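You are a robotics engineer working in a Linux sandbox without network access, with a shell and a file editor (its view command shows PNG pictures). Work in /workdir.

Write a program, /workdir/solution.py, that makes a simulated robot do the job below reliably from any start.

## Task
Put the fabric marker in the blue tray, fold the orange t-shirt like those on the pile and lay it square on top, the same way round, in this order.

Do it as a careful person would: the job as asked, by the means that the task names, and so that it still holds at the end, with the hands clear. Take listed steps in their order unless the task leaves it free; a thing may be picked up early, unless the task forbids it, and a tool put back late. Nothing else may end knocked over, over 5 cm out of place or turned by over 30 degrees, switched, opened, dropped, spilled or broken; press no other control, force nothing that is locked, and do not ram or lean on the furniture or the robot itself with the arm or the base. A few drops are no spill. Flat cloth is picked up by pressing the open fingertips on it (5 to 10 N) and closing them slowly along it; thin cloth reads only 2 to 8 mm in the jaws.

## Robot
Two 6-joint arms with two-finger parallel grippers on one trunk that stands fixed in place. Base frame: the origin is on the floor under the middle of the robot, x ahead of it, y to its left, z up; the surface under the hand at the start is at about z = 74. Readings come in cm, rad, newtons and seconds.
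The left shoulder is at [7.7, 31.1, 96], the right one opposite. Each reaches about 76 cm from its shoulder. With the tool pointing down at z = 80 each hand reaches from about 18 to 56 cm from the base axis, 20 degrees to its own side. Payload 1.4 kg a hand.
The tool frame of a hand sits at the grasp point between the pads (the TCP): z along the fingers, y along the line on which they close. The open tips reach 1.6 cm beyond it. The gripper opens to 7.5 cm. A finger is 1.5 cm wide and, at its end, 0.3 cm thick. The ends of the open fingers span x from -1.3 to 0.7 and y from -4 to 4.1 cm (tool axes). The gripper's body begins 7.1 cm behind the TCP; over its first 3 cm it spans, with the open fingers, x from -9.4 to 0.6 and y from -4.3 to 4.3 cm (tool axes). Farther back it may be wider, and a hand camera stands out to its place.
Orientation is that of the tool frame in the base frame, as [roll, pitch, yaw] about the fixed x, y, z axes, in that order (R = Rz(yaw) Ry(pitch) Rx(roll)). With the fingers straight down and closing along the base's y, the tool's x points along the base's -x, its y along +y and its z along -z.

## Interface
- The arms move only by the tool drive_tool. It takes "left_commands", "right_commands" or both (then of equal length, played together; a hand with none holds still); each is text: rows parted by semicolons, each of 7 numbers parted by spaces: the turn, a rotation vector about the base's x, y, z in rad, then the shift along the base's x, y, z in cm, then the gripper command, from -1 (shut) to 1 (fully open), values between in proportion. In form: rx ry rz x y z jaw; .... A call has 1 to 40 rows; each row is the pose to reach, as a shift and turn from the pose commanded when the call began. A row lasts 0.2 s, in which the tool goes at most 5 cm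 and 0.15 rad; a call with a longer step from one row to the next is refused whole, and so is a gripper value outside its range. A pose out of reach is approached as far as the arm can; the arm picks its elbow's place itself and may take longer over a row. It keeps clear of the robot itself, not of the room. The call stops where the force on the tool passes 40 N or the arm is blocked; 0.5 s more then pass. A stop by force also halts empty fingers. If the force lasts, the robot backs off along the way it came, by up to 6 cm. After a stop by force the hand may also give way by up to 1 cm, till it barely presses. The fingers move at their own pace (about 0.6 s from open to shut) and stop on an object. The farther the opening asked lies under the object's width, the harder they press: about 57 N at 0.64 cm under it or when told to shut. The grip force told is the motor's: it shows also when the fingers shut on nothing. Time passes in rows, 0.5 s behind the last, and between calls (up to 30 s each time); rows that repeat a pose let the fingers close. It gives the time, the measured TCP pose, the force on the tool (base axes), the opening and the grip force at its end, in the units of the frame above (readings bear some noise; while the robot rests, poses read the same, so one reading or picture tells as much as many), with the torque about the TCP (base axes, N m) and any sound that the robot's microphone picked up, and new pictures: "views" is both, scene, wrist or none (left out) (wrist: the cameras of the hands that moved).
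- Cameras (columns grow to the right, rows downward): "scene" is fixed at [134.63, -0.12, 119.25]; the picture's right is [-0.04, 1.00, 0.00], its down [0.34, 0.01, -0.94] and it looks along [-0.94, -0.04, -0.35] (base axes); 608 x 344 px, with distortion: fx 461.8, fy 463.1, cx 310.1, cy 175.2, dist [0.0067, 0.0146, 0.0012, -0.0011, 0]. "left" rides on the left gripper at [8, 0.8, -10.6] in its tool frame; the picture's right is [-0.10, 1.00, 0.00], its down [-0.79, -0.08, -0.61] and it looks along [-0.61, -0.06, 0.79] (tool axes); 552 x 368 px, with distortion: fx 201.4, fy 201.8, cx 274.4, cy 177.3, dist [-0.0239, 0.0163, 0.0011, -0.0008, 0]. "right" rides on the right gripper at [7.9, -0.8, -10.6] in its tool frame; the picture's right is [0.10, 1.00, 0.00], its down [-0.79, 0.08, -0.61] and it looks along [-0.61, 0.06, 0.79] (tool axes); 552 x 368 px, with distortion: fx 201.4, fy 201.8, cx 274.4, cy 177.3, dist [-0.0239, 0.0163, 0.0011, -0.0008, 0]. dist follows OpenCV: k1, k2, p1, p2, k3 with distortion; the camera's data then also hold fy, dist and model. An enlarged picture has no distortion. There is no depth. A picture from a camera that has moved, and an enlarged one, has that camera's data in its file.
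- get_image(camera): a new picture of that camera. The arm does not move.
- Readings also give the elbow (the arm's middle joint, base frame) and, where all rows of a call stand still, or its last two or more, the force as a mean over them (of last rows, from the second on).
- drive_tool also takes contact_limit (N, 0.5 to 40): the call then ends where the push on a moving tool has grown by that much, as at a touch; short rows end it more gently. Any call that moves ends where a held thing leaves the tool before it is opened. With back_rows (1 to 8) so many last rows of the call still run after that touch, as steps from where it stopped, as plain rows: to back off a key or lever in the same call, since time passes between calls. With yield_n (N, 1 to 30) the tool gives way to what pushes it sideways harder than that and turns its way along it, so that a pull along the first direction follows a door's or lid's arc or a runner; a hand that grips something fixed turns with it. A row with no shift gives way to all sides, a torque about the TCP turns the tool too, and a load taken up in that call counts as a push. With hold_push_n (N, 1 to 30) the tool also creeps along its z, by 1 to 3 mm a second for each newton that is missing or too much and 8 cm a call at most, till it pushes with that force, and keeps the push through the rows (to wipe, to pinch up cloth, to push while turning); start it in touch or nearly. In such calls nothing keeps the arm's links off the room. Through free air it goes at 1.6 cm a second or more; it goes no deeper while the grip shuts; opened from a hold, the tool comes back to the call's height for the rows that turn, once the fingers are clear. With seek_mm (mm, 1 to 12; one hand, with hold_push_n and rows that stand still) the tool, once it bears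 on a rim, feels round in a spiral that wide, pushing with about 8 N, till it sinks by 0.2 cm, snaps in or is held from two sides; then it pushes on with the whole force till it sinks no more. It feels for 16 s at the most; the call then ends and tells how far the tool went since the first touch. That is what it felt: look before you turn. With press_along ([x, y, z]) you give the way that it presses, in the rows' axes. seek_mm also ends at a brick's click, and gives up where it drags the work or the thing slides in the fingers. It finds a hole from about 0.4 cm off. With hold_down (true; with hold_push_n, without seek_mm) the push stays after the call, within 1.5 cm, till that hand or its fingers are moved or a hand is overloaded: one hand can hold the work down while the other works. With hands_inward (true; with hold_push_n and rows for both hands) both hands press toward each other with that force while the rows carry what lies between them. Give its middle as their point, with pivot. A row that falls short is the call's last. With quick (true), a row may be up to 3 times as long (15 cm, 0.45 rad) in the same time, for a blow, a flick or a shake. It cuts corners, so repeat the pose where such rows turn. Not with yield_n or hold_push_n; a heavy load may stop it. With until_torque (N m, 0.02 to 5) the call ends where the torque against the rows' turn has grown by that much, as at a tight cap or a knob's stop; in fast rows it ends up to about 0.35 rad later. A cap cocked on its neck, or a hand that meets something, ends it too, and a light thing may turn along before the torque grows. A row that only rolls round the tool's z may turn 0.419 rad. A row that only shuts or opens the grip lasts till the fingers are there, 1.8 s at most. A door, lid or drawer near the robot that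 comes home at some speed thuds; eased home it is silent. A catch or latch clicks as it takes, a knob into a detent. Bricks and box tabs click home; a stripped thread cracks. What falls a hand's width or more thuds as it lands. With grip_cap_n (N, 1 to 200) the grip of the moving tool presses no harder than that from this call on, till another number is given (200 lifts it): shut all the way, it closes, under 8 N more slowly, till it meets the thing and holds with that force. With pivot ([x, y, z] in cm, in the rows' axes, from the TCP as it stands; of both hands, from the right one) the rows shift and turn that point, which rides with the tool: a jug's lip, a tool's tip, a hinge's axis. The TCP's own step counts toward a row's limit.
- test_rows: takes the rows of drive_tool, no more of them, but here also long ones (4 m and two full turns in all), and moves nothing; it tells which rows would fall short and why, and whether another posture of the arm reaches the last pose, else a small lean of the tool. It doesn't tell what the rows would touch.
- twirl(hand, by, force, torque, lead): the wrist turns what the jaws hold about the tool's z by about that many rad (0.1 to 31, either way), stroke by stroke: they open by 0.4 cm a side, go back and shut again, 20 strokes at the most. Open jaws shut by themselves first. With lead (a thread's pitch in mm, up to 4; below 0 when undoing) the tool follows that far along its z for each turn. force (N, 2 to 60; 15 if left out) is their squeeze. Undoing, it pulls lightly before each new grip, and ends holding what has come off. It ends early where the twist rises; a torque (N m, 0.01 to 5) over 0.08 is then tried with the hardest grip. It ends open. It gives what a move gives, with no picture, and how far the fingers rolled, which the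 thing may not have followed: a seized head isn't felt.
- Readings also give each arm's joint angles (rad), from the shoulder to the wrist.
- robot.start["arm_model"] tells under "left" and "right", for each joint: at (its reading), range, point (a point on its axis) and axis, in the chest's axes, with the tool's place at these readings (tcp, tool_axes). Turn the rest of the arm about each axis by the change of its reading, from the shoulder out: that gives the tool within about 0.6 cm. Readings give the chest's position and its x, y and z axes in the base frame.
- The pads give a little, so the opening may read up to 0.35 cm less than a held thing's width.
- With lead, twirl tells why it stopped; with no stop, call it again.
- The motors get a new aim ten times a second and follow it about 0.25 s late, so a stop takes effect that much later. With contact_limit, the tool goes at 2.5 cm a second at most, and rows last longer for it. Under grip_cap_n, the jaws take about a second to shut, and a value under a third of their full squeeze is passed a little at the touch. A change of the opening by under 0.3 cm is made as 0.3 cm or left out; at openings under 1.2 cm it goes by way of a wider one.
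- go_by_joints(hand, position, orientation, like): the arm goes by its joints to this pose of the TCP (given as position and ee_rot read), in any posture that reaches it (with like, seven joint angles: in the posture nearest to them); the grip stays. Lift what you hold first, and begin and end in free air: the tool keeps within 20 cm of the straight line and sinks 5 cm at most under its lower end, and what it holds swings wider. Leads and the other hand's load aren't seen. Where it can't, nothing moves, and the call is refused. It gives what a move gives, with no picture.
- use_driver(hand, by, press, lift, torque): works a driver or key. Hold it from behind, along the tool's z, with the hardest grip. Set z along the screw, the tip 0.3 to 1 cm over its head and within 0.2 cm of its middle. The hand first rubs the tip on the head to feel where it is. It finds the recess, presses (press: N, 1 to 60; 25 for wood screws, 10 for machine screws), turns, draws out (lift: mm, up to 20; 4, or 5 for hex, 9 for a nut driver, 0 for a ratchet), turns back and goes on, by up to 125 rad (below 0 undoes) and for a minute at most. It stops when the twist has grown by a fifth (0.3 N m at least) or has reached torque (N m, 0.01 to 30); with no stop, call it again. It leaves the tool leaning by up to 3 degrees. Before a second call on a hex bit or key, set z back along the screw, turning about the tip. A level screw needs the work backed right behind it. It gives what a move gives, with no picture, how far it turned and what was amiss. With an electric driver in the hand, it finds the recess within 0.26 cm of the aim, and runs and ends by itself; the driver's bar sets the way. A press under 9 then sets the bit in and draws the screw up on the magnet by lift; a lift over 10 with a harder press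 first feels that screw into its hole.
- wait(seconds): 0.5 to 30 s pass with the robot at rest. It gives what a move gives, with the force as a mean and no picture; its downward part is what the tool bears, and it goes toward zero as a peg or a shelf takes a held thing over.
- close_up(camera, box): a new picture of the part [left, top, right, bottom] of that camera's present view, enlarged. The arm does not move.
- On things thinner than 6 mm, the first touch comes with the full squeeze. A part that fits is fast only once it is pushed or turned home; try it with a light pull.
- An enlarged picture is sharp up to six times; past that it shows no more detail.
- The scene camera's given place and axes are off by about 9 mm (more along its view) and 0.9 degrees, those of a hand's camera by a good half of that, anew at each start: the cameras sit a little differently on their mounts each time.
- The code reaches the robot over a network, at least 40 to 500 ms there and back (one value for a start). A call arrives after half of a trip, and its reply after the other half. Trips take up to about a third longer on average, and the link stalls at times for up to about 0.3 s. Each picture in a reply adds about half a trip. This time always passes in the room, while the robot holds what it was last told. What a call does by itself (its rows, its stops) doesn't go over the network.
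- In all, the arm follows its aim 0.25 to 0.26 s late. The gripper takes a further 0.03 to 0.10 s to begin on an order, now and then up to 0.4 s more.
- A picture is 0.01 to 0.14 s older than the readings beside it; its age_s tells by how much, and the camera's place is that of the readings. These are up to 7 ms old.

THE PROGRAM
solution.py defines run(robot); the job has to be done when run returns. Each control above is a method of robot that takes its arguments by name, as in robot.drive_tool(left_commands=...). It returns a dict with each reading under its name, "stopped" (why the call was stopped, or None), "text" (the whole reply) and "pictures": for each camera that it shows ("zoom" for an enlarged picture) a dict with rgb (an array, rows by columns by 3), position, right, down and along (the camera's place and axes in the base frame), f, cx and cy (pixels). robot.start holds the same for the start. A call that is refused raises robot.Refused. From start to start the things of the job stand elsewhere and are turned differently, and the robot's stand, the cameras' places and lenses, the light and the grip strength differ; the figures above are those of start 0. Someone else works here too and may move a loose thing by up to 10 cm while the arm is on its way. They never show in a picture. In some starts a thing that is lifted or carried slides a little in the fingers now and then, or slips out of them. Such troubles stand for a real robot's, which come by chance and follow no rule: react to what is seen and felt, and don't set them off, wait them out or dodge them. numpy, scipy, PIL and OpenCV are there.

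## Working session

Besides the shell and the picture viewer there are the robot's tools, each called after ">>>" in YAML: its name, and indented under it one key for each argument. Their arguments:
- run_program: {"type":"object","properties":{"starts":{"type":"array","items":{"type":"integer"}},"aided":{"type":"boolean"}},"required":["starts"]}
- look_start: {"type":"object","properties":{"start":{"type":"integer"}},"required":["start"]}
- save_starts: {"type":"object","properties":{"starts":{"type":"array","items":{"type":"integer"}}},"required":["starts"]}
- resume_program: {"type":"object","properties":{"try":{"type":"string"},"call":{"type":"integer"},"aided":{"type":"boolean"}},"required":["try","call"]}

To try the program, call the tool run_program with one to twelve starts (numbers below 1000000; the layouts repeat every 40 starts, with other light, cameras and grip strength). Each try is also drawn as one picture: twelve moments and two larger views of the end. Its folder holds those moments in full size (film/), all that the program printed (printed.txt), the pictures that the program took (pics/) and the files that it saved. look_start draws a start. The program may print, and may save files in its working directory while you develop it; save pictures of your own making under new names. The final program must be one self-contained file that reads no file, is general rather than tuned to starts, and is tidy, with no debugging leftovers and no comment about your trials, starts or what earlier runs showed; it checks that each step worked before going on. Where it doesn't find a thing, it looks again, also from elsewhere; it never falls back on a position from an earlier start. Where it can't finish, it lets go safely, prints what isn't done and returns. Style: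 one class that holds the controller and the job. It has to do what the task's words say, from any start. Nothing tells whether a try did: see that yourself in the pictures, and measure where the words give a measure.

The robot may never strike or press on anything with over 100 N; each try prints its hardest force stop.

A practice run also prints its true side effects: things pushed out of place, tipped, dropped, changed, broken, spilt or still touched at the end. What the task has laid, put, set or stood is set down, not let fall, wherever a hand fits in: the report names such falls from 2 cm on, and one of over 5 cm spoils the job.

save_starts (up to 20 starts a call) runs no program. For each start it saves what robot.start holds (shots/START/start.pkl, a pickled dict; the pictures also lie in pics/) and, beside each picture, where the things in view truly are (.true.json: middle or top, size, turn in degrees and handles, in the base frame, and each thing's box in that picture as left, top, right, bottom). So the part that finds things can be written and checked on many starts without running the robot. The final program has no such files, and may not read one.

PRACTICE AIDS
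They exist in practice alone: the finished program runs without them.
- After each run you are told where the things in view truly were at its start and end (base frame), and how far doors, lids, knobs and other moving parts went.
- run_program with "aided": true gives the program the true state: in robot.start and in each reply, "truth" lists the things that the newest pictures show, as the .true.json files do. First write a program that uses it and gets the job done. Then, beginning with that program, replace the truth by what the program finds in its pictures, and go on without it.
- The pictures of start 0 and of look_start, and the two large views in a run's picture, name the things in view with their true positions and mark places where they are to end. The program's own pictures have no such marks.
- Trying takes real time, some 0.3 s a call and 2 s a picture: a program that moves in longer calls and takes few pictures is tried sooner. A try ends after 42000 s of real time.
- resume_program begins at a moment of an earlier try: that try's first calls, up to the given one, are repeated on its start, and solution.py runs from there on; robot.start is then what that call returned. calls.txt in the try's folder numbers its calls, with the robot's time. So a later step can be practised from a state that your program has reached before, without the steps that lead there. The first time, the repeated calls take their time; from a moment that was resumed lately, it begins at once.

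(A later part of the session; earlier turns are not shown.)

```bash
cd /workdir && grep -h 'STOP' runs/019_start{7,17,8}/out.txt | sed 's/.*STOP//' | cut -c40-330; for k in 14 15 18; do echo "== $k"; awk '/> marker/{n++} n>=2' runs/019_start$k/out.txt | sed '/^fold_sides/,$d' | grep -v '^rise\|tray' | sed 's/real=[0-9]* //' | cut -c1-110 | head -13; done; echo == 15; awk '/^fold_sides/{n++} n>=1' runs/019_start15/out.txt | sed 's/real=[0-9]* //' | cut -c1-170 | head -24;  echo == 18; awk '/^fold_sides/{n++} n>=1' runs/019_start18/out.txt | sed 's/real=[0-9]* //' | cut -c1-170 | head -15
```

```text
d ..stopped in row 14 (left hand): the held thing left the tool; the commanded pose is now the measured one[]
wa..stopped in row 2 (left hand): the arm was blocked (arm near the robot's body); the commanded pose is now the measured one["left row 1 (row 1: the arm would meet the robot's body; short by 0.8 cm and 0.0 rad)"]
ld..stopped in row 14 (right hand): the held thing left the tool; the commanded pose is now the measured one[]
 would meet the robot's body; short by 1.0 cm and 0.017 rad)"]
== 14
  > marker {'middle': [27.81, 25.89, 74.0], 'angle': 4.35, 'score': 0.85}
  > hold right [1.21 0.5  0.  ]
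  > hold right [1.21 0.5  0.  ]
pick_marker:883 t=66.2 | r [26.3 22.5 81.5] d[-0.2 -0.1 0. ] a0 w7.50 Fz1
  > hold right [1.21 0.6  0.  ]
pick_marker:883 t=68.4 | r [27. 24.6 80.7] d[-0.1 -0.4 -0.4] a1 w7.50 Fz1
pick_marker:893 t=70.8 | r [28.3 28.1 78.5] d[0.2 0.5 0.7] a0 w4.44 Fz0
lower:904 t=73.5 | r [28.8 29.7 75.6] d[-0.1 -0. 1.1] a0 w4.44 Fz6
pick_marker:896 t=75.2 | r [28.5 30.1 75.6] d[-0.4 0.4 1.1] a1 w1.86 Fz4
pick_marker:899 t=76.8 | r [28.6 29.7 77.7] d[-0.4 -0.1 -0.9] a1 w1.86 Fz-1
  > hold right [-1.16  0.6   0.  ]
carry_marker:924 t=84.4 | r [ 58.4 -36.5 79.1] d[-0.1 -0.1 0. ] a0 w1.86 Fz0
lower:904 t=87.8 | r [ 58.7 -36.5 76.9] d[ 0.2 -0. 2.2] a1 w1.86 Fz7
== 15
  > marker {'middle': [27.9, 25.1, 74.0], 'angle': 4.35, 'score': 0.8}
  > hold right [1.21 0.5  0.  ]
  > hold right [1.21 0.5  0.  ]
pick_marker:883 t=54.5 | r [26.6 21.6 81.3] d[-0. -0.2 -0.2] a0 w7.50 Fz0
pick_marker:893 t=56.2 | r [27.5 24.4 78.3] d[-0. -0. 0.4] a0 w4.37 Fz0
lower:904 t=58.7 | r [28.1 26.3 74.8] d[-0.1 0.1 0.4] a0 w4.35 Fz5
pick_marker:896 t=60.0 | r [28. 26.4 74.7] d[-0.2 0.2 0.3] a1 w1.50 Fz3
pick_marker:899 t=61.2 | r [27.9 26.2 77.5] d[-0.3 0. -1.1] a1 w1.45 Fz-2
  > hold right [ 1.16  0.5  -0.1 ]
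carry_marker:924 t=67.2 | r [ 60.6 -40.3 78.7] d[-0.4 0.1 -0.3] a1 w1.45 Fz-0
lower:904 t=70.1 | r [ 61.1 -40.4 74.9] d[ 0.1 -0. 0.2] a0 w1.45 Fz1
set_marker_down:933 t=72.2 | r [ 59.8 -41.7 77.9] d[-0.1 0.2 -0.4] a1 w2.53 Fz-1
  > marker {'middle': [60.3, -40.81, 74.4], 'angle': 4.35, 'score': 0.86}
== 18
  > marker {'middle': [55.04, -52.34, 74.0], 'angle': 2.88, 'score': 0.82}
  > hold right [-0.26  0.3   0.  ]
  > hold right [-0.26  0.3   0.  ]
pick_marker:883 t=62.1 | r [ 52.8 -51.5 81.6] d[-0.1 0.3 -0.4] a0 w7.50 Fz0
  > hold right [-1.78  0.    0.  ]
pick_marker:883 t=66.3 | r [ 49.7 -41.6 82.6] d[-0.2 -0. -0.2] a1 w7.50 Fz-1
pick_marker:893 t=69.0 | r [ 50.2 -40. 78.9] d[0.1 0. 0.5] a0 w4.39 Fz1
lower:904 t=71.7 | r [ 50.1 -40. 74.6] d[-0. 0. 0.2] a1 w4.39 Fz2
pick_marker:896 t=73.3 | r [ 50.6 -40.1 74.6] d[ 0.4 -0.1 0.3] a1 w0.81 Fz4
  > marker {'middle': [52.71, -52.69, 74.0], 'angle': 3.03, 'score': 0.7}
  > hold right [-0.11  0.2   0.  ]
  > hold right [-0.11  0.2   0.  ]
pick_marker:883 t=83.7 | r [ 51.1 -52.4 81.8] d[-0.2 0.1 -0.4] a1 w7.45 Fz-0
== 15
fold_sides:1017 t=83.1 | l [61. 10.7 83.5] d[ 0. -0.1 0.1] a1 w3.22 Fz-0 | r [26. -2.8 83.1] d[-0.1 -0.2 0.1] a1 w3.24 Fz0
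tour:597 t=88.0 | l [32.4 38. 97.4] d[-0.6 -0. -0.6] a1 w7.50 Fz-1 | r [ 31.3 -26.9 99.9] d[ 0.3 0.1 -0.1] a7 w7.50 Fz1
tour:597 t=92.4 | l [46. 32. 96.] d[-0. -0. 0.] a5 w7.50 Fz-0 | r [ 48.9 -34. 96.1] d[-0.1 0. 0.1] a0 w7.50 Fz-2
tour:597 t=96.5 | l [43. 13.9 96.1] d[ 0. -0.1 0.1] a5 w7.50 Fz-1 | r [ 41.8 -16. 95.7] d[-0.2 -0. -0.3] a2 w7.50 Fz0
tour:597 t=101.2 | l [30.9 14.2 94.9] d[-0.1 0.2 -0.1] a0 w7.50 Fz0 | r [ 29.9 -20.1 95. ] d[-0.1 -0.1 -0. ] a0 w7.50 Fz2
rest:591 t=104.9 | l [27. 45.1 99. ] d[-0. 0.1 -0. ] a4 w7.50 Fz-0 | r [ 27.2 -45.3 99. ] d[ 0.2 -0.3 -0. ] a2 w7.50 Fz-0
  > shirt {'hem': [20.62, -0.49, 74.23], 'angle': 0.07, 'length': 44.08, 'half_span': 25.49}
fold_sides:1017 t=111.0 | l [61.4 10.7 83.9] d[ 0.4 -0.2 0.5] a2 w3.20 Fz1 | r [25.9 -2.7 83. ] d[-0.3 -0.1 -0. ] a1 w3.22 Fz0
tour:597 t=115.9 | l [32.6 37.9 97.8] d[-0.4 -0.1 -0.2] a1 w7.50 Fz-0 | r [ 31.1 -26.9 99.9] d[ 0.1 0.1 -0.1] a7 w7.50 Fz-0
tour:597 t=120.2 | l [46.2 32. 96.1] d[0.2 0. 0.1] a5 w7.50 Fz-1 | r [ 48.9 -33.9 96. ] d[-0.1 0.1 -0. ] a0 w7.50 Fz-1
tour:597 t=124.4 | l [43. 13.9 96. ] d[-0. -0.1 0. ] a5 w7.50 Fz-0 | r [ 41.8 -15.9 95.6] d[-0.2 0.1 -0.4] a2 w7.50 Fz0
tour:597 t=129.1 | l [30.9 14.1 94.8] d[-0.1 0.1 -0.2] a0 w7.50 Fz0 | r [ 29.9 -20. 94.9] d[-0.1 0. -0.1] a0 w7.50 Fz1
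rest:591 t=132.7 | l [27. 45.2 99. ] d[-0. 0.2 0. ] a4 w7.50 Fz0 | r [ 27.1 -45. 98.9] d[ 0.1 -0. -0.1] a2 w7.50 Fz-1
  > shirt {'hem': [20.64, -0.49, 74.23], 'angle': 0.07, 'length': 44.05, 'half_span': 25.6}
fold_sides:1017 t=138.6 | l [61.1 10.6 84.4] d[ 0.2 -0.2 1. ] a2 w3.15 Fz1 | r [26. -2.7 83. ] d[-0.2 -0.1 -0. ] a0 w3.22 Fz-0
tour:597 t=143.7 | l [32.5 37.8 97.4] d[-0.5 -0.2 -0.6] a1 w7.50 Fz-1 | r [ 31.2 -26.8 99.9] d[ 0.2 0.2 -0.1] a7 w7.47 Fz1
tour:597 t=148.1 | l [46.1 32. 96.1] d[0.1 0. 0.1] a5 w7.50 Fz-2 | r [ 48.9 -34. 96.1] d[-0.1 0. 0.1] a0 w7.47 Fz0
tour:597 t=152.1 | l [43. 13.9 96. ] d[-0. -0.1 -0. ] a4 w7.50 Fz-1 | r [ 41.8 -15.9 95.7] d[-0.2 0.1 -0.3] a1 w7.47 Fz1
tour:597 t=156.8 | l [30.9 14.1 94.8] d[-0.1 0.1 -0.2] a0 w7.50 Fz0 | r [ 29.8 -20.1 94.9] d[-0.2 -0.1 -0.1] a0 w7.47 Fz0
rest:591 t=160.4 | l [27. 45.1 98.9] d[ 0. 0.1 -0.1] a3 w7.50 Fz1 | r [ 27.1 -45.1 98.9] d[ 0.1 -0.1 -0.1] a2 w7.47 Fz-1
  > shirt {'hem': [20.65, -0.47, 74.23], 'angle': 0.07, 'length': 44.03, 'half_span': 25.6}
fold_sides:1026 t=168.8 | l [60.6 10.9 75.7] d[-0.4 0. -0.7] a21 w7.50 Fz-0 | r [22.4 8.4 77.1] d[-0.1 0.3 0.1] a1 w7.47 Fz0
pinch:980 t=170.6 | l [62.4 10.2 78.9] d[ 1.4 -0.6 2.4] a8 w3.24 Fz2 | r [22.5 8.2 77.1] d[0.1 0.1 0.1] a0 w3.20 Fz1
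pinch:985 t=176.0 | l [60.4 11. 74.6] d[-0.6 0.2 0.5] a2 w0.32 Fz14 | r [22.4 8.2 74.8] d[-0. 0. 0.1] a1 w0.28 Fz10
== 18
fold_sides:1017 t=131.2 | l [58.8 10.8 83.5] d[-0.2 0. 0.1] a1 w3.22 Fz-0 | r [23.9 -2.8 83. ] d[-0.2 -0.1 -0. ] a0 w3.15 Fz1
fold_sides:1026 t=135.9 | l [58.8 10.7 76.5] d[-0.2 -0. 0.1] a0 w3.22 Fz0 | r [21.1 8.2 77.1] d[0. 0.1 0.1] a1 w3.15 Fz1
pinch:980 t=136.9 | l [58.8 10.7 76.5] d[-0.2 -0. 0.1] a0 w3.22 Fz1 | r [21.1 8.2 77.2] d[0. 0.1 0.1] a1 w3.15 Fz1
pinch:985 t=142.1 | l [59.2 10.6 74.7] d[ 0.2 -0.1 0.6] a0 w0.30 Fz10 | r [20.7 7.9 74.6] d[-0.3 -0.2 -0.1] a0 w0.21 Fz11
pinch:988 t=143.4 | l [59.1 10.7 75.4] d[ 0.1 -0. 0.4] a0 w0.30 Fz1 | r [20.6 7.8 75.1] d[-0.4 -0.3 -0.5] a1 w0.21 Fz0
fold_sides:1032 t=144.7 | l [58.8 10.9 78.1] d[-0.2 0.1 -0.9] a1 w0.30 Fz-1 | r [21.2 5.5 78.7] d[-0. -0.1 -0.5] a0 w0.21 Fz-1
fold_sides:1047 t=148.5 | l [ 51.9 22.8 108.3] d[-0.1 -0.1 -0.7] a16 w0.30 Fz2 | r [ 22.9 -1.8 108.9] d[ 0.2 0. -0.1] a31 w0.21 Fz1
fold_sides:1049 t=152.0 | l [65.1 7.2 91.5] d[-0.1 -0. 0.3] a28 w0.30 Fz-0 | r [ 36. -17.4 91. ] d[ 0.2 0.2 -0.1] a2 w0.21 Fz1
fold_sides:1050 t=156.0 | l [52.6 21.9 75.3] d[-0. -0.2 0. ] a1 w0.30 Fz1 | r [23.4 -2.4 75.5] d[0.2 0.2 0.2] a1 w0.21 Fz1
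let_go:1003 t=158.1 | l [51.7 23.2 84.2] d[ 0.1 -0.1 -0.1] a0 w2.48 Fz-2 | r [22.3 -1.3 84. ] d[ 0. 0.1 -0.3] a0 w2.51 Fz-0
look_at_strip:1071 t=162.5 | l [30.5 15.6 96.2] d[ 0.1 -0.1 0.2] a0 w7.47 Fz-1 | r [ 52.6 -10.2 97. ] d[0.4 0.1 1. ] a12 w7.50 Fz-2
  > shirt {'hem': [27.55, -9.92, 74.45], 'angle': 0.69, 'length': 42.78, 'width': 19.32, 'likeness': 0.5600000023841858, 'off_middle': 0.75}
  > edges [(2, -6.2, 8.8), (10, -6.9, 8.6), (21, -9.8, 9.1), (30, -9.5, 9.8), (38, -8.9, 10.4)]
fold_onto_pile:1092 t=166.6 | l [38.4 9.4 82.8] d[-0.1 0.1 -0.1] a1 w4.99 Fz1 | r [48.8 -3.4 82.4] d[-0.1 -0.2 -0.5] a1 w5.01 Fz0
pinch:980 t=168.1 | l [39.8 7.7 76.9] d[-0.1 0. 0. ] a0 w4.99 Fz1 | r [47.2 -1.9 76.2] d[-0.4 -0.1 -0.7] a1 w5.01 Fz0
```

```bash
cd /workdir; ls; ls src dev; wc -l src/*.py; cat src/a_base.py
```

```text
dev
out.txt
pics
runs
shots
solution.py
src
start0
dev:
arms.npy
ba.py
ba2.py
ba3.py
body.npy
build.sh
c1.py
d_log.py
d_survey.py
dry.py
e1.py
e2.py
e3.py
e4.py
e5.py
e6.py
ed.py
errs.pkl
errs.py
fake.py
fit.py
hang.py
hem.py
k.py
keys.py
kin2.py
lib.py
off.py
p7.py
pfit.py
pfit2.py
pfit3.py
probe.py
sheet.py
t1.py
t_find.py
tips.py
tipview.py
top.py
tops.py
var.py

src:
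a_base.py
b_see.py
c_find.py
d_marker.py
e_fold.py
f_run.py
  333 src/a_base.py
  283 src/b_see.py
  197 src/c_find.py
  154 src/d_marker.py
  154 src/e_fold.py
   14 src/f_run.py
 1135 total
"""Puts the fabric marker in the blue tray, then folds the t-shirt onto the pile.

Lengths are in cm, angles in rad. A hand's pose is the point between its fingertips and
the tool's axes, both in the frame of a map of the table that is made at the start.
"""
import re
from math import acos, asin, atan2, cos, hypot, pi, sin

import cv2
import numpy as np
from scipy import ndimage
from scipy.spatial.transform import Rotation

HANDS = ("left", "right")
SIDE = {"left": 1, "right": -1}
UP = np.array([0.0, 0.0, 1.0])
DOWN = np.diag([-1.0, 1.0, -1.0])

TABLE = 74.0                            # height of the table top
BENCH = (16.0, 76.0, -54.0, 52.0)       # the part of it in use: x from, to, y from, to
CELLS = 4.0                             # cells per cm in which things are outlined
CLOTH = 0.45                            # thickness of a garment lying flat
MARKER_LENGTH, MARKER_WIDTH, MARKER_CAP = 13.6, 1.8, 4.8
TRAY_FLOOR, TRAY_RIM = 0.4, 3.0         # heights over the table

SHOULDER = {"left": np.array([6.0, 30.0, 96.0]), "right": np.array([6.0, -30.0, 96.0])}
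UPPER_ARM, FOREARM, ELBOW_SET, WRIST = 26.4, 25.224, 0.2402, 7.4
WRIST_TO_TCP = np.array([4.4, 0.0, 16.63])
TCP_TO_TIP = 1.6
WRIST_RANGE = 1.96
OPEN = 7.5
STIFFNESS = np.array([8000.0, 8000.0, 8000.0, 1000.0, 1000.0, 1000.0])     # N cm / rad
FRICTION_LAG = np.radians([0.28, 0.7, 0.7, 0.5, 0.5, 0.35])


def turn(vector):
    return cv2.Rodrigues(np.asarray(vector, float))[0]


def turn_vector(matrix):
    return Rotation.from_matrix(matrix).as_rotvec()


def unit(angle):
    return np.array([cos(angle), sin(angle), 0.0])


def wrap(angle, period=2 * pi):
    return (angle + period / 2) % period - period / 2


def tool(yaw, pitch=0.0):
    """Axes of a hand that points down, faces along yaw and has its fingers pitched forward."""
    return turn(UP * yaw) @ turn([0, -pitch, 0]) @ DOWN


def eased(count):
    """Fractions of a way, one for each row, that start and end gently."""
    t = (np.arange(count) + 0.5) / count
    speed = np.minimum(1, np.minimum(t, 1 - t) / min(0.5, 2.5 / count))
    return np.cumsum(speed) / speed.sum()


def around(point, radius):
    return point[0] - radius, point[0] + radius, point[1] - radius, point[1] + radius


def is_orange(tint):
    return (tint[..., 0] > 1.7 * tint[..., 2]) & (tint[..., 0] > 1.25 * tint[..., 1])


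def is_blue(tint):
    return tint[..., 2] > 1.7 * tint[..., 0]


class Failed(Exception):
    """A step cannot be finished."""


class ShirtFolder:
    def __init__(self, robot):
        self.robot = robot
        self.last = robot.start
        self.sift = cv2.SIFT_create(contrastThreshold=0.012, edgeThreshold=8)
        self.map_views = []
        self.scene_pose = self.shirt = self.pile = None
        self.finger_mask, self.table_colour = {}, {}
        self.mount_shift = {hand: np.zeros(3) for hand in HANDS}
        self.arm_error = {hand: np.zeros(15) for hand in HANDS}
        self.sightings = {hand: [] for hand in HANDS}
        self.commanded, self.goal, self.joints, self.drag, self.trim = {}, {}, {}, {}, {}
        self.not_reached = {}
        for hand in HANDS:
            self.take_over(hand, self.last[hand + "_grip_width"])

    # ---------------------------------------------------------------- kinematics

    @staticmethod
    def inverse(hand, tcp, axes):
        """Joint angles for a pose of the TCP, or None where it is too far."""
        x, y, z = tcp - axes @ WRIST_TO_TCP - SHOULDER[hand]
        heading = atan2(y, x)
        local = turn(-UP * heading) @ axes
        pitch = atan2(local[0, 2], -local[2, 2])
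        out, high = hypot(x, y) - 2 - WRIST * sin(pitch), z + WRIST * cos(pitch)
        span = hypot(out, high)
        if not 2 < span < UPPER_ARM + FOREARM:
            return None
        upper = atan2(high, out) + acos((UPPER_ARM ** 2 + span ** 2 - FOREARM ** 2) / (2 * UPPER_ARM * span))
        fore = atan2(high - UPPER_ARM * sin(upper), out - UPPER_ARM * cos(upper)) - ELBOW_SET
        roll = asin(np.clip(local[1, 2], -1, 1))
        rest = (turn([0, -pitch, 0]) @ turn([roll, 0, 0]) @ DOWN).T @ local
        return np.array([heading, pi / 2 - upper, upper - fore, pi / 2 + fore - pitch, roll,
                         atan2(rest[1, 0], rest[0, 0])])

    @staticmethod
    def forward(hand, q):
        upper = pi / 2 - q[1]
        fore = upper - q[2]
        pitch = pi / 2 + fore - q[3]
        out = 2 + UPPER_ARM * cos(upper) + FOREARM * cos(fore + ELBOW_SET) + WRIST * sin(pitch)
        high = UPPER_ARM * sin(upper) + FOREARM * sin(fore + ELBOW_SET) - WRIST * cos(pitch)
        axes = turn(UP * q[0]) @ turn([0, -pitch, 0]) @ turn([q[4], 0, 0]) @ DOWN @ turn(UP * q[5])
        return SHOULDER[hand] + unit(q[0]) * out + UP * high + axes @ WRIST_TO_TCP, axes

    def jacobian(self, hand, q):
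        tcp, axes = self.forward(hand, q)
        columns = []
        for step in np.eye(6) * 1e-4:
            moved, turned = self.forward(hand, q + step)
            spin = turned @ axes.T
            columns.append([*(moved - tcp), spin[2, 1], spin[0, 2], spin[1, 0]])
        return np.array(columns).T / 1e-4

    def in_reach(self, hand, tip, axes, margin=0.08):
        q = self.inverse(hand, tip - axes[:, 2] * TCP_TO_TIP, axes)
        return q is not None and min(2.05 - q[1], q[2] - 0.4, 3.0 - q[2], 1.53 - abs(q[3]), 1.53 - abs(q[4])) > margin

    @staticmethod
    def leaned(hand, tip, axes, angle):
        """The axes with the fingers leaned away from the shoulder."""
        away = tip - SHOULDER[hand]
        return turn(np.array([away[1], -away[0], 0]) / hypot(*away[:2]) * angle) @ axes

    def lean_needed(self, hand, tip, axes, least=0.0):
        def first(angles):
            return next((a for a in angles if self.in_reach(hand, tip, self.leaned(hand, tip, axes, a))), None)
        rough = first(np.arange(least, 1.6, 0.12))
        if rough is None:
            raise Failed(f"the {hand} hand cannot reach {np.round(tip).tolist()}")
        return rough if rough == least else first(rough - 0.02 * np.arange(5, -1, -1))

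    # ---------------------------------------------------------------- where the hands truly are

    def reading(self, hand):
        return (np.array(self.last[hand + "_position"], float),
                Rotation.from_euler("xyz", self.last[hand + "_ee_rot"]).as_matrix())

    ERROR_SPREAD = np.array([0.008] * 3 + [0.05] * 3 + [0.25] * 3 + [0.006] * 3 + [1.0, 1.0, 0.5])

    def error_terms(self, hand, q):
        """How joint offsets, a shift and a turn of the tool, and a shift of the arm move the TCP."""
        axes = self.forward(hand, q)[1]
        terms = np.zeros((6, 15))
        terms[:, :6] = self.jacobian(hand, q)
        terms[:3, 6:9] = terms[3:, 9:12] = axes
        terms[:3, 12:] = np.eye(3)
        return terms * self.ERROR_SPREAD

    def true_pose(self, hand):
        """The fingertips' place and the tool's axes now."""
        tcp, axes = self.reading(hand)
        error = self.error_terms(hand, self.read_joints(hand)) @ self.arm_error[hand]
        axes = turn(error[3:]) @ axes
        return tcp + error[:3] + axes[:, 2] * TCP_TO_TIP, axes

    def read_joints(self, hand):
        q = self.inverse(hand, *self.reading(hand))
        return self.joints[hand] if q is None else q

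    def motor_pose(self, hand, tip, axes, least_lean=0.0, error=np.zeros(6)):
        """The joint angles to read for a true pose, the lean and the twist that it takes to be in
        reach, and the arm's error there."""
        twist = 0.0
        for _ in range(2 if error.any() else 3):
            read_axes = turn(-error[3:]) @ axes @ turn(UP * twist)
            lean = self.lean_needed(hand, tip - error[:3], read_axes, least_lean)
            read_axes = self.leaned(hand, tip - error[:3], read_axes, lean)
            tcp = tip - error[:3] - read_axes[:, 2] * TCP_TO_TIP
            q = self.inverse(hand, tcp, read_axes)
            for _ in range(3):
                excess = q[5] - np.clip(q[5], -WRIST_RANGE, WRIST_RANGE)
                twisted = self.inverse(hand, tcp, read_axes @ turn(UP * -excess)) if excess else None
                if twisted is not None:
                    q, read_axes, twist = twisted, read_axes @ turn(UP * -excess), twist - excess
            error = self.error_terms(hand, q) @ self.arm_error[hand]
            error[:3] += np.cross(error[3:], read_axes[:, 2] * TCP_TO_TIP)
        return q, lean, twist, error

    def reaches(self, hand, tip, axes):
        """Whether the hand can take this pose as it is."""
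        try:
            q, lean, _, _ = self.motor_pose(hand, tip, axes)
        except Failed:
            return False
        return lean == 0 and abs(q[5]) < WRIST_RANGE - 0.05

    def is_clear(self, hand, tip, axes, push):
        """Whether the robot itself is out of the way when the hand pushes down at this pose."""
        q = self.motor_pose(hand, tip, axes)[0]
        row = (*self.forward(hand, self.pushing(hand, q, push)), self.goal[hand][2])
        return "fall short" not in self.robot.test_rows(**{hand + "_commands": self.as_text(hand, [row])})["text"]

    # ---------------------------------------------------------------- motion

    def shortfalls(self):
        """The hands that fell short in the last call, each with the row's number and the distance."""
        found = {hand: re.search(r"\(row (\d+):.*?short by ([\d.]+)", str(value))
                 for key, value in self.last.items() for hand in HANDS if key.startswith(hand) and "reach" in key}
        return {hand: (int(match[1]), float(match[2])) if match else (1, 99.0) for hand, match in found.items()}

    def last_aim(self, hand, rows):
        """The pose that stays commanded when a call has ended with a row that fell short."""
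        short = self.shortfalls()
        number = min(row for row, _ in short.values())
        before, row = ([(*self.commanded[hand], 0.0)] + rows)[number - 1:number + 1]
        missed = short[hand][1] / (np.linalg.norm(row[0] - before[0]) + 1e-3) if hand in short else 0
        return self.between(before, row, 10)[int(round(9 - 9 * min(missed, 1)))][:2]

    def take_over(self, hand, width, aim=None):
        """Plan on from where the hand is."""
        self.commanded[hand] = aim or self.reading(hand)
        self.joints[hand] = self.read_joints(hand)
        self.drag[hand], self.trim[hand] = np.zeros(6), np.zeros(3)
        self.goal[hand] = (*self.true_pose(hand), width)

    def motor_path(self, hand, path, push):
        """TCP commands for a path: leaned where it is far, and with the arm's errors, its
        friction and its give under a downward push allowed for."""
        tips, leans, errors = [], [], [np.zeros(6)]
        for (before, _, _), (tip, axes, _) in zip([self.goal[hand]] + path, path):
            self.trim[hand] = self.trim[hand] * np.exp(-np.linalg.norm(tip - before) / 40)
            tips.append(tip + self.trim[hand])
            _, lean, _, error = self.motor_pose(hand, tips[-1], axes, 0.0, errors[-1])
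            leans.append(lean)
            errors.append(error)
        index = np.arange(len(path))
        leans = (np.array(leans) - 0.06 * abs(index[:, None] - index)).max(axis=1)
        pushes = np.interp(np.linspace(0, 1, len(path)), np.linspace(0, 1, np.size(push)), np.ravel(push))
        commands = []
        for tip, (_, axes, width), lean, error, force in zip(tips, path, leans, errors[1:], pushes):
            q = self.motor_pose(hand, tip, axes, lean, error)[0]
            self.drag[hand] = np.clip(self.drag[hand] + (q - self.joints[hand]) / 0.004, -1, 1)
            self.joints[hand] = q
            commands.append((*self.forward(hand, self.pushing(hand, q + FRICTION_LAG * self.drag[hand], force)), width))
        return commands

    def pushing(self, hand, q, force):
        return q - force * self.jacobian(hand, q)[2] / STIFFNESS if force else q

    @staticmethod
    def between(a, b, count):
        spin = turn_vector(b[1] @ a[1].T)
        return [(a[0] + (b[0] - a[0]) * t, turn(spin * t) @ a[1], a[2] + (b[2] - a[2]) * t)
                for t in np.arange(1, count + 1) / count]

    def subdivided(self, begin, paths, step, angle):
        """The hands' paths in step with each other, with no row longer than step and angle."""
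        length = max(len(path) for path in paths.values())
        rows, now = {hand: [] for hand in paths}, dict(begin)
        for i in range(length):
            then = {hand: path[min(i, len(path) - 1)] for hand, path in paths.items()}
            size = max(max(np.linalg.norm(then[hand][0] - now[hand][0]) / step,
                           np.linalg.norm(turn_vector(then[hand][1] @ now[hand][1].T)) / angle) for hand in paths)
            for hand in paths:
                rows[hand] += self.between(now[hand], then[hand], max(1, int(np.ceil(size - 1e-6))))
            now = then
        return rows

    def as_text(self, hand, rows):
        tcp, axes = self.commanded[hand]
        return "; ".join(" ".join(f"{v:.4f}" for v in (*turn_vector(r @ axes.T), *(p - tcp),
                                                      np.clip(2 * w / OPEN - 1, -1, 1))) for p, r, w in rows)

    def move(self, step, push, **paths):
        """Take the hands through their waypoints (tip, axes, opening); None keeps a value.
        Tells whether they got there."""
        for hand, path in paths.items():
            filled = [self.goal[hand]]
            for point in path:
                filled.append(tuple(old if new is None else new for old, new in zip(filled[-1], point)))
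            paths[hand] = [(np.asarray(tip, float), axes, width) for tip, axes, width in filled[1:]]
        paths = self.subdivided(self.goal, paths, step, 0.13)
        commands = {hand: self.motor_path(hand, path, push) for hand, path in paths.items()}
        begin = {hand: (*self.commanded[hand], self.goal[hand][2]) for hand in paths}
        rows = self.subdivided(begin, commands, 4.95, 0.149)
        for first in range(0, len(next(iter(rows.values()))), 40):
            part = {hand: all_rows[first:first + 40] for hand, all_rows in rows.items()}
            self.last = self.robot.drive_tool(**{hand + "_commands": self.as_text(hand, part[hand]) for hand in part})
            if self.last["stopped"] or self.shortfalls():
                done = int(np.argmin(sum(np.linalg.norm([row[0] for row in paths[hand]] - self.true_pose(hand)[0], axis=1)
                                         for hand in paths)))
                self.not_reached = {hand: path[min(done + 1, len(path) - 1):] for hand, path in paths.items()}
                for hand in paths:
                    aim = None if self.last["stopped"] else self.last_aim(hand, part[hand])
                    self.take_over(hand, paths[hand][done][2], aim)
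                return False
            for hand in paths:
                self.commanded[hand] = part[hand][-1][:2]
        for hand in paths:
            self.goal[hand] = paths[hand][-1]
        return True

    def must_move(self, step=4.0, push=0.0, slack=0.0, **paths):
        """As move, but it may end short by the slack. What a stop leaves of the way is tried once
        more, slowly, unless force stopped it."""
        for speed in (step, min(step, 1.5)):
            if self.move(speed, push, **paths):
                return
            paths = self.not_reached
            if all(np.linalg.norm(path[-1][0] - self.goal[hand][0]) < slack for hand, path in paths.items()):
                return
            if "force" in str(self.last["stopped"]):
                break
        raise Failed(f"an arm did not get through ({self.last['stopped'] or 'it fell short'})")

    def settle(self, *hands):
        """Let the next moves make up for what the soft arms miss of their goals."""
        for hand in hands:
            self.trim[hand] = self.trim[hand] + np.clip(self.goal[hand][0] - self.true_pose(hand)[0], -1.5, 1.5)

    def opening(self, hand):
        return self.last[hand + "_grip_width"]
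```

```bash
cd /workdir; cat src/b_see.py
```

```text
    # ---------------------------------------------------------------- pictures

    @staticmethod
    def new_view(picture, camera):
        u, _, vt = np.linalg.svd(np.array([picture["right"], picture["down"], picture["along"]], float).T)
        lens = np.array([[picture["f"], 0, picture["cx"]], [0, picture.get("fy", picture["f"]), picture["cy"]],
                         [0, 0, 1]], float)
        return {"camera": camera, "rgb": np.ascontiguousarray(picture["rgb"]), "lens": lens,
                "dist": np.array(picture.get("dist", [0] * 5), float),
                "place": np.array(picture["position"], float), "axes": u @ vt}

    @staticmethod
    def project(view, points):
        """Pixels of points; far outside the picture for those behind or beside the camera."""
        local = (points - view["place"]) @ view["axes"]
        depth = np.maximum(local[..., 2], 1e-3)
        x, y = np.clip(local[..., 0] / depth, -3, 3), np.clip(local[..., 1] / depth, -3, 3)
        k1, k2, p1, p2, k3 = view["dist"]
        r = x * x + y * y
        gain = 1 + r * (k1 + r * (k2 + r * k3))
        gain = np.where(r < 3.5, gain, 1)
        u = x * gain + 2 * p1 * x * y + p2 * (r + 2 * x * x)
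        v = y * gain + 2 * p2 * x * y + p1 * (r + 2 * y * y)
        lens = view["lens"]
        return np.stack([np.where(local[..., 2] > 0, lens[0, 0] * u + lens[0, 2], -99), lens[1, 1] * v + lens[1, 2]], -1)

    @staticmethod
    def rays(view, pixels):
        flat = cv2.undistortPoints(np.array(pixels, float).reshape(-1, 1, 2), view["lens"], view["dist"])
        return np.c_[flat.reshape(-1, 2), np.ones(len(flat))]

    @staticmethod
    def grid(box, height, scale):
        """Points of a level rectangle; rows run along x and columns along y."""
        x, y = np.meshgrid(np.arange(box[0], box[1], 1 / scale), np.arange(box[2], box[3], 1 / scale), indexing="ij")
        return np.stack([x, y, np.full_like(x, height)], -1)

    def sample(self, view, points):
        """The view's colours at a grid of points, and which of them it shows."""
        pixels = self.project(view, points).astype(np.float32)
        free = np.ones(view["rgb"].shape[:2], np.uint8)
        if view["camera"] in self.finger_mask:
            free[self.finger_mask[view["camera"]]] = 0
        free[[0, 1, -2, -1]] = free[:, [0, 1, -2, -1]] = 0
        return (cv2.remap(view["rgb"], pixels, None, cv2.INTER_LINEAR).astype(np.float32),
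                cv2.remap(free, pixels, None, cv2.INTER_NEAREST) > 0)

    def find_specks(self, view):
        """Note the marks of the bare table top, described as seen from straight above."""
        scale = 7.0
        colours, shown = self.sample(view, self.grid(BENCH, TABLE, scale))
        grey = cv2.cvtColor(colours, cv2.COLOR_RGB2GRAY)
        level = np.log(grey + 8)
        detail = np.clip(128 + 250 * (level - cv2.blur(cv2.blur(level, (29, 29)), (29, 29))), 0, 255).astype(np.uint8)
        smooth = cv2.blur(colours, (5, 5))
        bare = shown & (grey > 40) & (smooth.max(axis=2) < 1.7 * smooth.min(axis=2))
        if bare.sum() > 300 * scale ** 2 or view["camera"] not in self.table_colour:
            self.table_colour[view["camera"]] = np.median(colours[bare], axis=0)
        points = self.sift.detect(detail, cv2.erode(bare.astype(np.uint8), np.ones((7, 7))))
        points = list({(round(p.pt[0]), round(p.pt[1]), round(p.size)): p for p in points if p.size > 2.6}.values())
        for point in points:
            point.angle = 0
        view["specks"] = None
        if len(points) >= 12:
            points, marks = self.sift.compute(detail, points)
            xy = np.array([p.pt[::-1] for p in points]) / scale + [BENCH[0], BENCH[2]]
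            view["specks"] = {"xy": xy, "marks": marks / (np.linalg.norm(marks, axis=1, keepdims=True) + 1e-6),
                              "rays": self.rays(view, self.project(view, np.c_[xy, np.full(len(xy), TABLE)]))}

    @staticmethod
    def common_specks(a, b, within):
        """Indices of the specks that two views share."""
        a, b = a["specks"], b["specks"]
        if a is None or b is None:
            return [], []
        unlike = 2 - 2 * a["marks"] @ b["marks"].T
        for axis in (0, 1):
            unlike[abs(a["xy"][:, None, axis] - b["xy"][:, axis]) > within] = 4
        best, each = unlike.argmin(axis=1), np.arange(len(unlike))
        first, second = np.partition(unlike, 1, axis=1)[:, :2].T
        sure = (unlike.argmin(axis=0)[best] == each) & (first < 0.7 * second) & (first < 0.35)
        i, j = each[sure], best[sure]
        if len(i) < 10:
            return [], []
        fits = cv2.findHomography(a["xy"][i], b["xy"][j], cv2.RANSAC, 0.3)[1]
        if fits is None or fits.sum() < 10:
            return [], []
        return i[fits[:, 0] > 0], j[fits[:, 0] > 0]

    @staticmethod
    def on_table(place, directions):
        return place + directions * ((TABLE - place[..., 2]) / directions[..., 2])[..., None]

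    @staticmethod
    def fit(misses, count, rounds):
        """Robust least squares on pixel misses, for unknowns with a prior spread of one.
        Gives the unknowns, what the pixels alone know of them, and the misses' sizes."""
        x = np.zeros(count)
        for _ in range(rounds):
            miss = misses(x)
            size = np.linalg.norm(miss, axis=1)
            weight = 0.7 / np.sqrt(1 + (size / max(1.5 * np.median(size), 0.5)) ** 2)[:, None]
            slope = np.stack([((misses(x + step) - miss) * weight).ravel() for step in np.eye(count) * 1e-3], 1) / 1e-3
            known = slope.T @ slope
            x = x - np.linalg.solve(known + np.eye(count), slope.T @ (miss * weight).ravel() + x)
        return x, known, np.linalg.norm(misses(x), axis=1)

    # ---------------------------------------------------------------- calibration

    POSE_NOISE = np.array([0.13] * 3 + [0.005] * 3)

    def hand_view(self, hand):
        view = self.new_view(self.robot.get_image(camera=hand)["pictures"][hand], hand)
        tcp, axes = self.reading(hand)
        view.update(tcp=tcp, tool=axes, terms=self.error_terms(hand, self.read_joints(hand)),
                    mount=(axes.T @ (view["place"] - tcp), axes.T @ view["axes"]))
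        return view

    def camera_pose(self, view, error):
        """Where a hand's camera is when the TCP is off its reading by this shift and turn."""
        axes = turn(error[3:]) @ view["tool"]
        return (view["tcp"] + error[:3] + axes @ (view["mount"][0] + self.mount_shift[view["camera"]]),
                axes @ view["mount"][1])

    def scene_view(self, box=BENCH, heights=(TABLE, TABLE + 8)):
        """An enlarged scene picture of a part of the bench."""
        whole = self.new_view(self.robot.start["pictures"]["scene"], "scene")
        if self.scene_pose:
            whole["place"], whole["axes"] = self.scene_pose
        corners = self.project(whole, np.array([[x, y, z] for x in box[:2] for y in box[2:] for z in heights], float))
        size = whole["rgb"].shape[1::-1]
        low, high = np.clip(corners.min(axis=0), 0, np.subtract(size, 20)), np.clip(corners.max(axis=0), 20, size)
        reply = self.robot.close_up(camera="scene", box=[int(v) for v in (*low, *high)])
        view = self.new_view(reply["pictures"]["zoom"], "scene")
        view["place"], view["axes"] = whole["place"], whole["axes"]
        return view

    def find_fingers(self, hand, views):
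        """Mask the open fingers in a hand's camera, and place the camera by their tips."""
        view = views[0]
        light = np.max([cv2.GaussianBlur(v["rgb"].max(axis=2).astype(np.float32), (0, 0), 0.7)
                        / np.percentile(v["rgb"].max(axis=2), 75) for v in views], axis=0)
        dark = cv2.morphologyEx((light < 0.62).astype(np.uint8), cv2.MORPH_OPEN, np.ones((2, 2)))
        tips = np.array([[0.3, -3.9, TCP_TO_TIP], [0.3, 3.9, TCP_TO_TIP]])
        expected = self.project(view, view["tcp"] + tips @ view["tool"].T)
        middle, level = expected.mean(axis=0).astype(int)
        dark[:level - 50] = 0
        dark[level + 125:, middle - 110:middle + 110] = 1
        parts = cv2.connectedComponents(dark)[1]
        gripper = np.logical_or.accumulate(parts == parts[-1, middle], axis=0)
        self.finger_mask[hand] = cv2.dilate(gripper.astype(np.uint8), np.ones((9, 9))) > 0
        tops, seen = (~gripper).sum(axis=0), []
        for u in expected[:, 0].astype(int):
            columns = np.arange(u - 40, u + 41)
            seen.append([columns[tops[columns] <= tops[columns].min() + 2].mean(), tops[columns].min()])
        offsets = seen - expected
        if abs(offsets).max() < 38 and abs(offsets[0] - offsets[1]).max() < 20:
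            rays = self.rays(view, seen)

            def misses(x):
                local = (tips - view["mount"][0] - 0.5 * x) @ view["mount"][1]
                return (local[:, :2] / local[:, 2:] - rays[:, :2]) * view["lens"][0, 0]
            self.mount_shift[hand] = 0.5 * self.fit(misses, 3, 3)[0]

    def make_map(self, views):
        """Adjust all cameras and both arms' errors until the views agree on the table's specks."""
        for view in views:
            self.find_specks(view)
        links = []
        for a in range(len(views)):
            for b in range(a):
                shared = list(zip(*self.common_specks(views[a], views[b], 9.0)))
                links += [(a, b, views[a]["specks"]["rays"][i], views[b]["specks"]["rays"][j])
                          for i, j in shared[::len(shared) // 40 + 1]]
        if len(links) < 100:
            return False
        first, second, first_rays, second_rays = (np.array(column) for column in zip(*links))
        source, target = np.r_[first, second], np.r_[second, first]
        source_rays, target_rays = np.r_[first_rays, second_rays], np.r_[second_rays, first_rays]
        focal = np.array([min(view["lens"][0, 0], 700) for view in views])
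        reach = [np.linalg.norm(self.on_table(views[k]["place"], views[k]["axes"] @ ray) - views[k]["place"]) ** 2
                 / (views[k]["place"][2] - TABLE) / focal[k] for k, ray in zip(source, source_rays)]
        sharper = np.array(reach) <= np.roll(reach, len(links))
        source, target, source_rays, target_rays = (a[sharper] for a in (source, target, source_rays, target_rays))

        def arm_part(x, hand):
            return x[6:36].reshape(2, 15)[HANDS.index(hand)]

        def tool_error(x, k):
            return views[k]["terms"] @ arm_part(x, views[k]["camera"]) + x[36 + 6 * k:42 + 6 * k] * self.POSE_NOISE

        def poses(x):
            return [self.camera_pose(view, tool_error(x, k)) if view["camera"] in HANDS else
                    (view["place"] + 0.8 * x[:3], turn(0.01 * x[3:6]) @ view["axes"]) for k, view in enumerate(views)]

        def misses(x):
            places, axes = (np.array(column) for column in zip(*poses(x)))
            points = self.on_table(places[source], np.einsum("nij,nj->ni", axes[source], source_rays))
            local = np.einsum("nij,ni->nj", axes[target], points - places[target])
            return (local[:, :2] / local[:, 2:] - target_rays[:, :2]) * focal[target, None]

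        x, _, sizes = self.fit(misses, 36 + 6 * sum(view["camera"] in HANDS for view in views), 7)
        if np.median(sizes) > 1.2:
            return False
        for k, (view, pose) in enumerate(zip(views, poses(x))):
            view["place"], view["axes"] = pose
            if view["camera"] not in HANDS:
                self.scene_pose = pose
            if ((source == k) | (target == k))[sizes < 1.5].sum() >= 25:
                self.map_views.append(view)
                if view["camera"] in HANDS:
                    self.note_sighting(view, tool_error(x, k), np.zeros((6, 6)))
        for hand in HANDS:
            self.goal[hand] = (*self.true_pose(hand), self.goal[hand][2])
        return True

    def note_sighting(self, view, error, doubt):
        """Refit an arm's errors with one more measurement of them."""
        hand = view["camera"]
        weight = np.linalg.inv(doubt + np.diag(self.POSE_NOISE ** 2))
        self.sightings[hand].append((view["terms"].T @ weight @ view["terms"], view["terms"].T @ weight @ error))
        known, pull = (sum(column) for column in zip(*self.sightings[hand]))
        self.arm_error[hand] = np.linalg.solve(known + np.eye(15), pull)

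    def look(self, hand):
        """A picture from a hand, placed on the map; it also tells the arm's error there."""
        view = self.hand_view(hand)
        expected = view["terms"] @ self.arm_error[hand]
        view["place"], view["axes"] = self.camera_pose(view, expected)
        self.find_specks(view)
        points, rays = [], []
        for other in self.map_views:
            i, j = self.common_specks(view, other, 3.0)
            if len(i):
                points += list(self.on_table(other["place"], other["specks"]["rays"][j] @ other["axes"].T))
                rays += list(view["specks"]["rays"][i])
        if len(points) >= 20:
            points, rays, spread = np.array(points), np.array(rays), np.array([0.5] * 3 + [0.02] * 3)

            def misses(x):
                place, axes = self.camera_pose(view, expected + x * spread)
                local = (points - place) @ axes
                return (local[:, :2] / local[:, 2:] - rays[:, :2]) * view["lens"][0, 0] * 0.5
            x, known, sizes = self.fit(misses, 6, 4)
            if np.median(sizes) < 1.0 and abs(x).max() < 4:
                view["place"], view["axes"] = self.camera_pose(view, expected + x * spread)
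                self.note_sighting(view, expected + x * spread,
                                   np.linalg.inv(known + 0.01 * np.eye(6)) * np.outer(spread, spread))
        return view

    SURVEY = {"left": [(33, 38, 98, 0.0, 0.15), (46, 32, 96, -1.3, 0.0), (43, 14, 96, -1.1, 0.05), (31, 14, 95, 0.6, -0.1)],
              "right": [(31, -27, 100, 1.4, -0.15), (49, -34, 96, 0.0, 0.2), (42, -16, 96, 1.3, 0.05), (30, -20, 95, -0.3, -0.1)]}

    def rest_pose(self, hand):
        return np.array([27.0, 45.0 * SIDE[hand], 99.0]), tool(0.3 * SIDE[hand]), OPEN

    def rest(self, *hands):
        self.must_move(**{hand: [self.rest_pose(hand)] for hand in hands})

    def tour(self, take_view, shift=(0, 0, 0)):
        """Pictures of the whole bench from both hands, which end at rest."""
        views = []
        for stops in zip(*self.SURVEY.values()):
            self.must_move(**{hand: [(np.add(stop[:3], shift), tool(*stop[3:]), OPEN)] for hand, stop in zip(HANDS, stops)})
            views += [take_view(hand) for hand in HANDS]
        self.rest(*HANDS)
        return views + [take_view(hand) for hand in HANDS]

    def scene_views(self):
        middle = (BENCH[2] + BENCH[3]) / 2
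        return [self.scene_view((*BENCH[:2], *span)) for span in ((BENCH[2], middle + 8), (middle - 8, BENCH[3]))]

    def survey(self):
        """Look over the bench with all cameras and calibrate them and the arms on it."""
        for shift in ((0, 0, 0), (3, 0, -2), (-2, 0, 2)):
            views = self.tour(self.hand_view, shift)
            for hand in HANDS:
                self.find_fingers(hand, [view for view in views if view["camera"] == hand])
            views += self.scene_views()
            if self.make_map(views):
                return views
        raise Failed("the pictures of the table do not agree")
```

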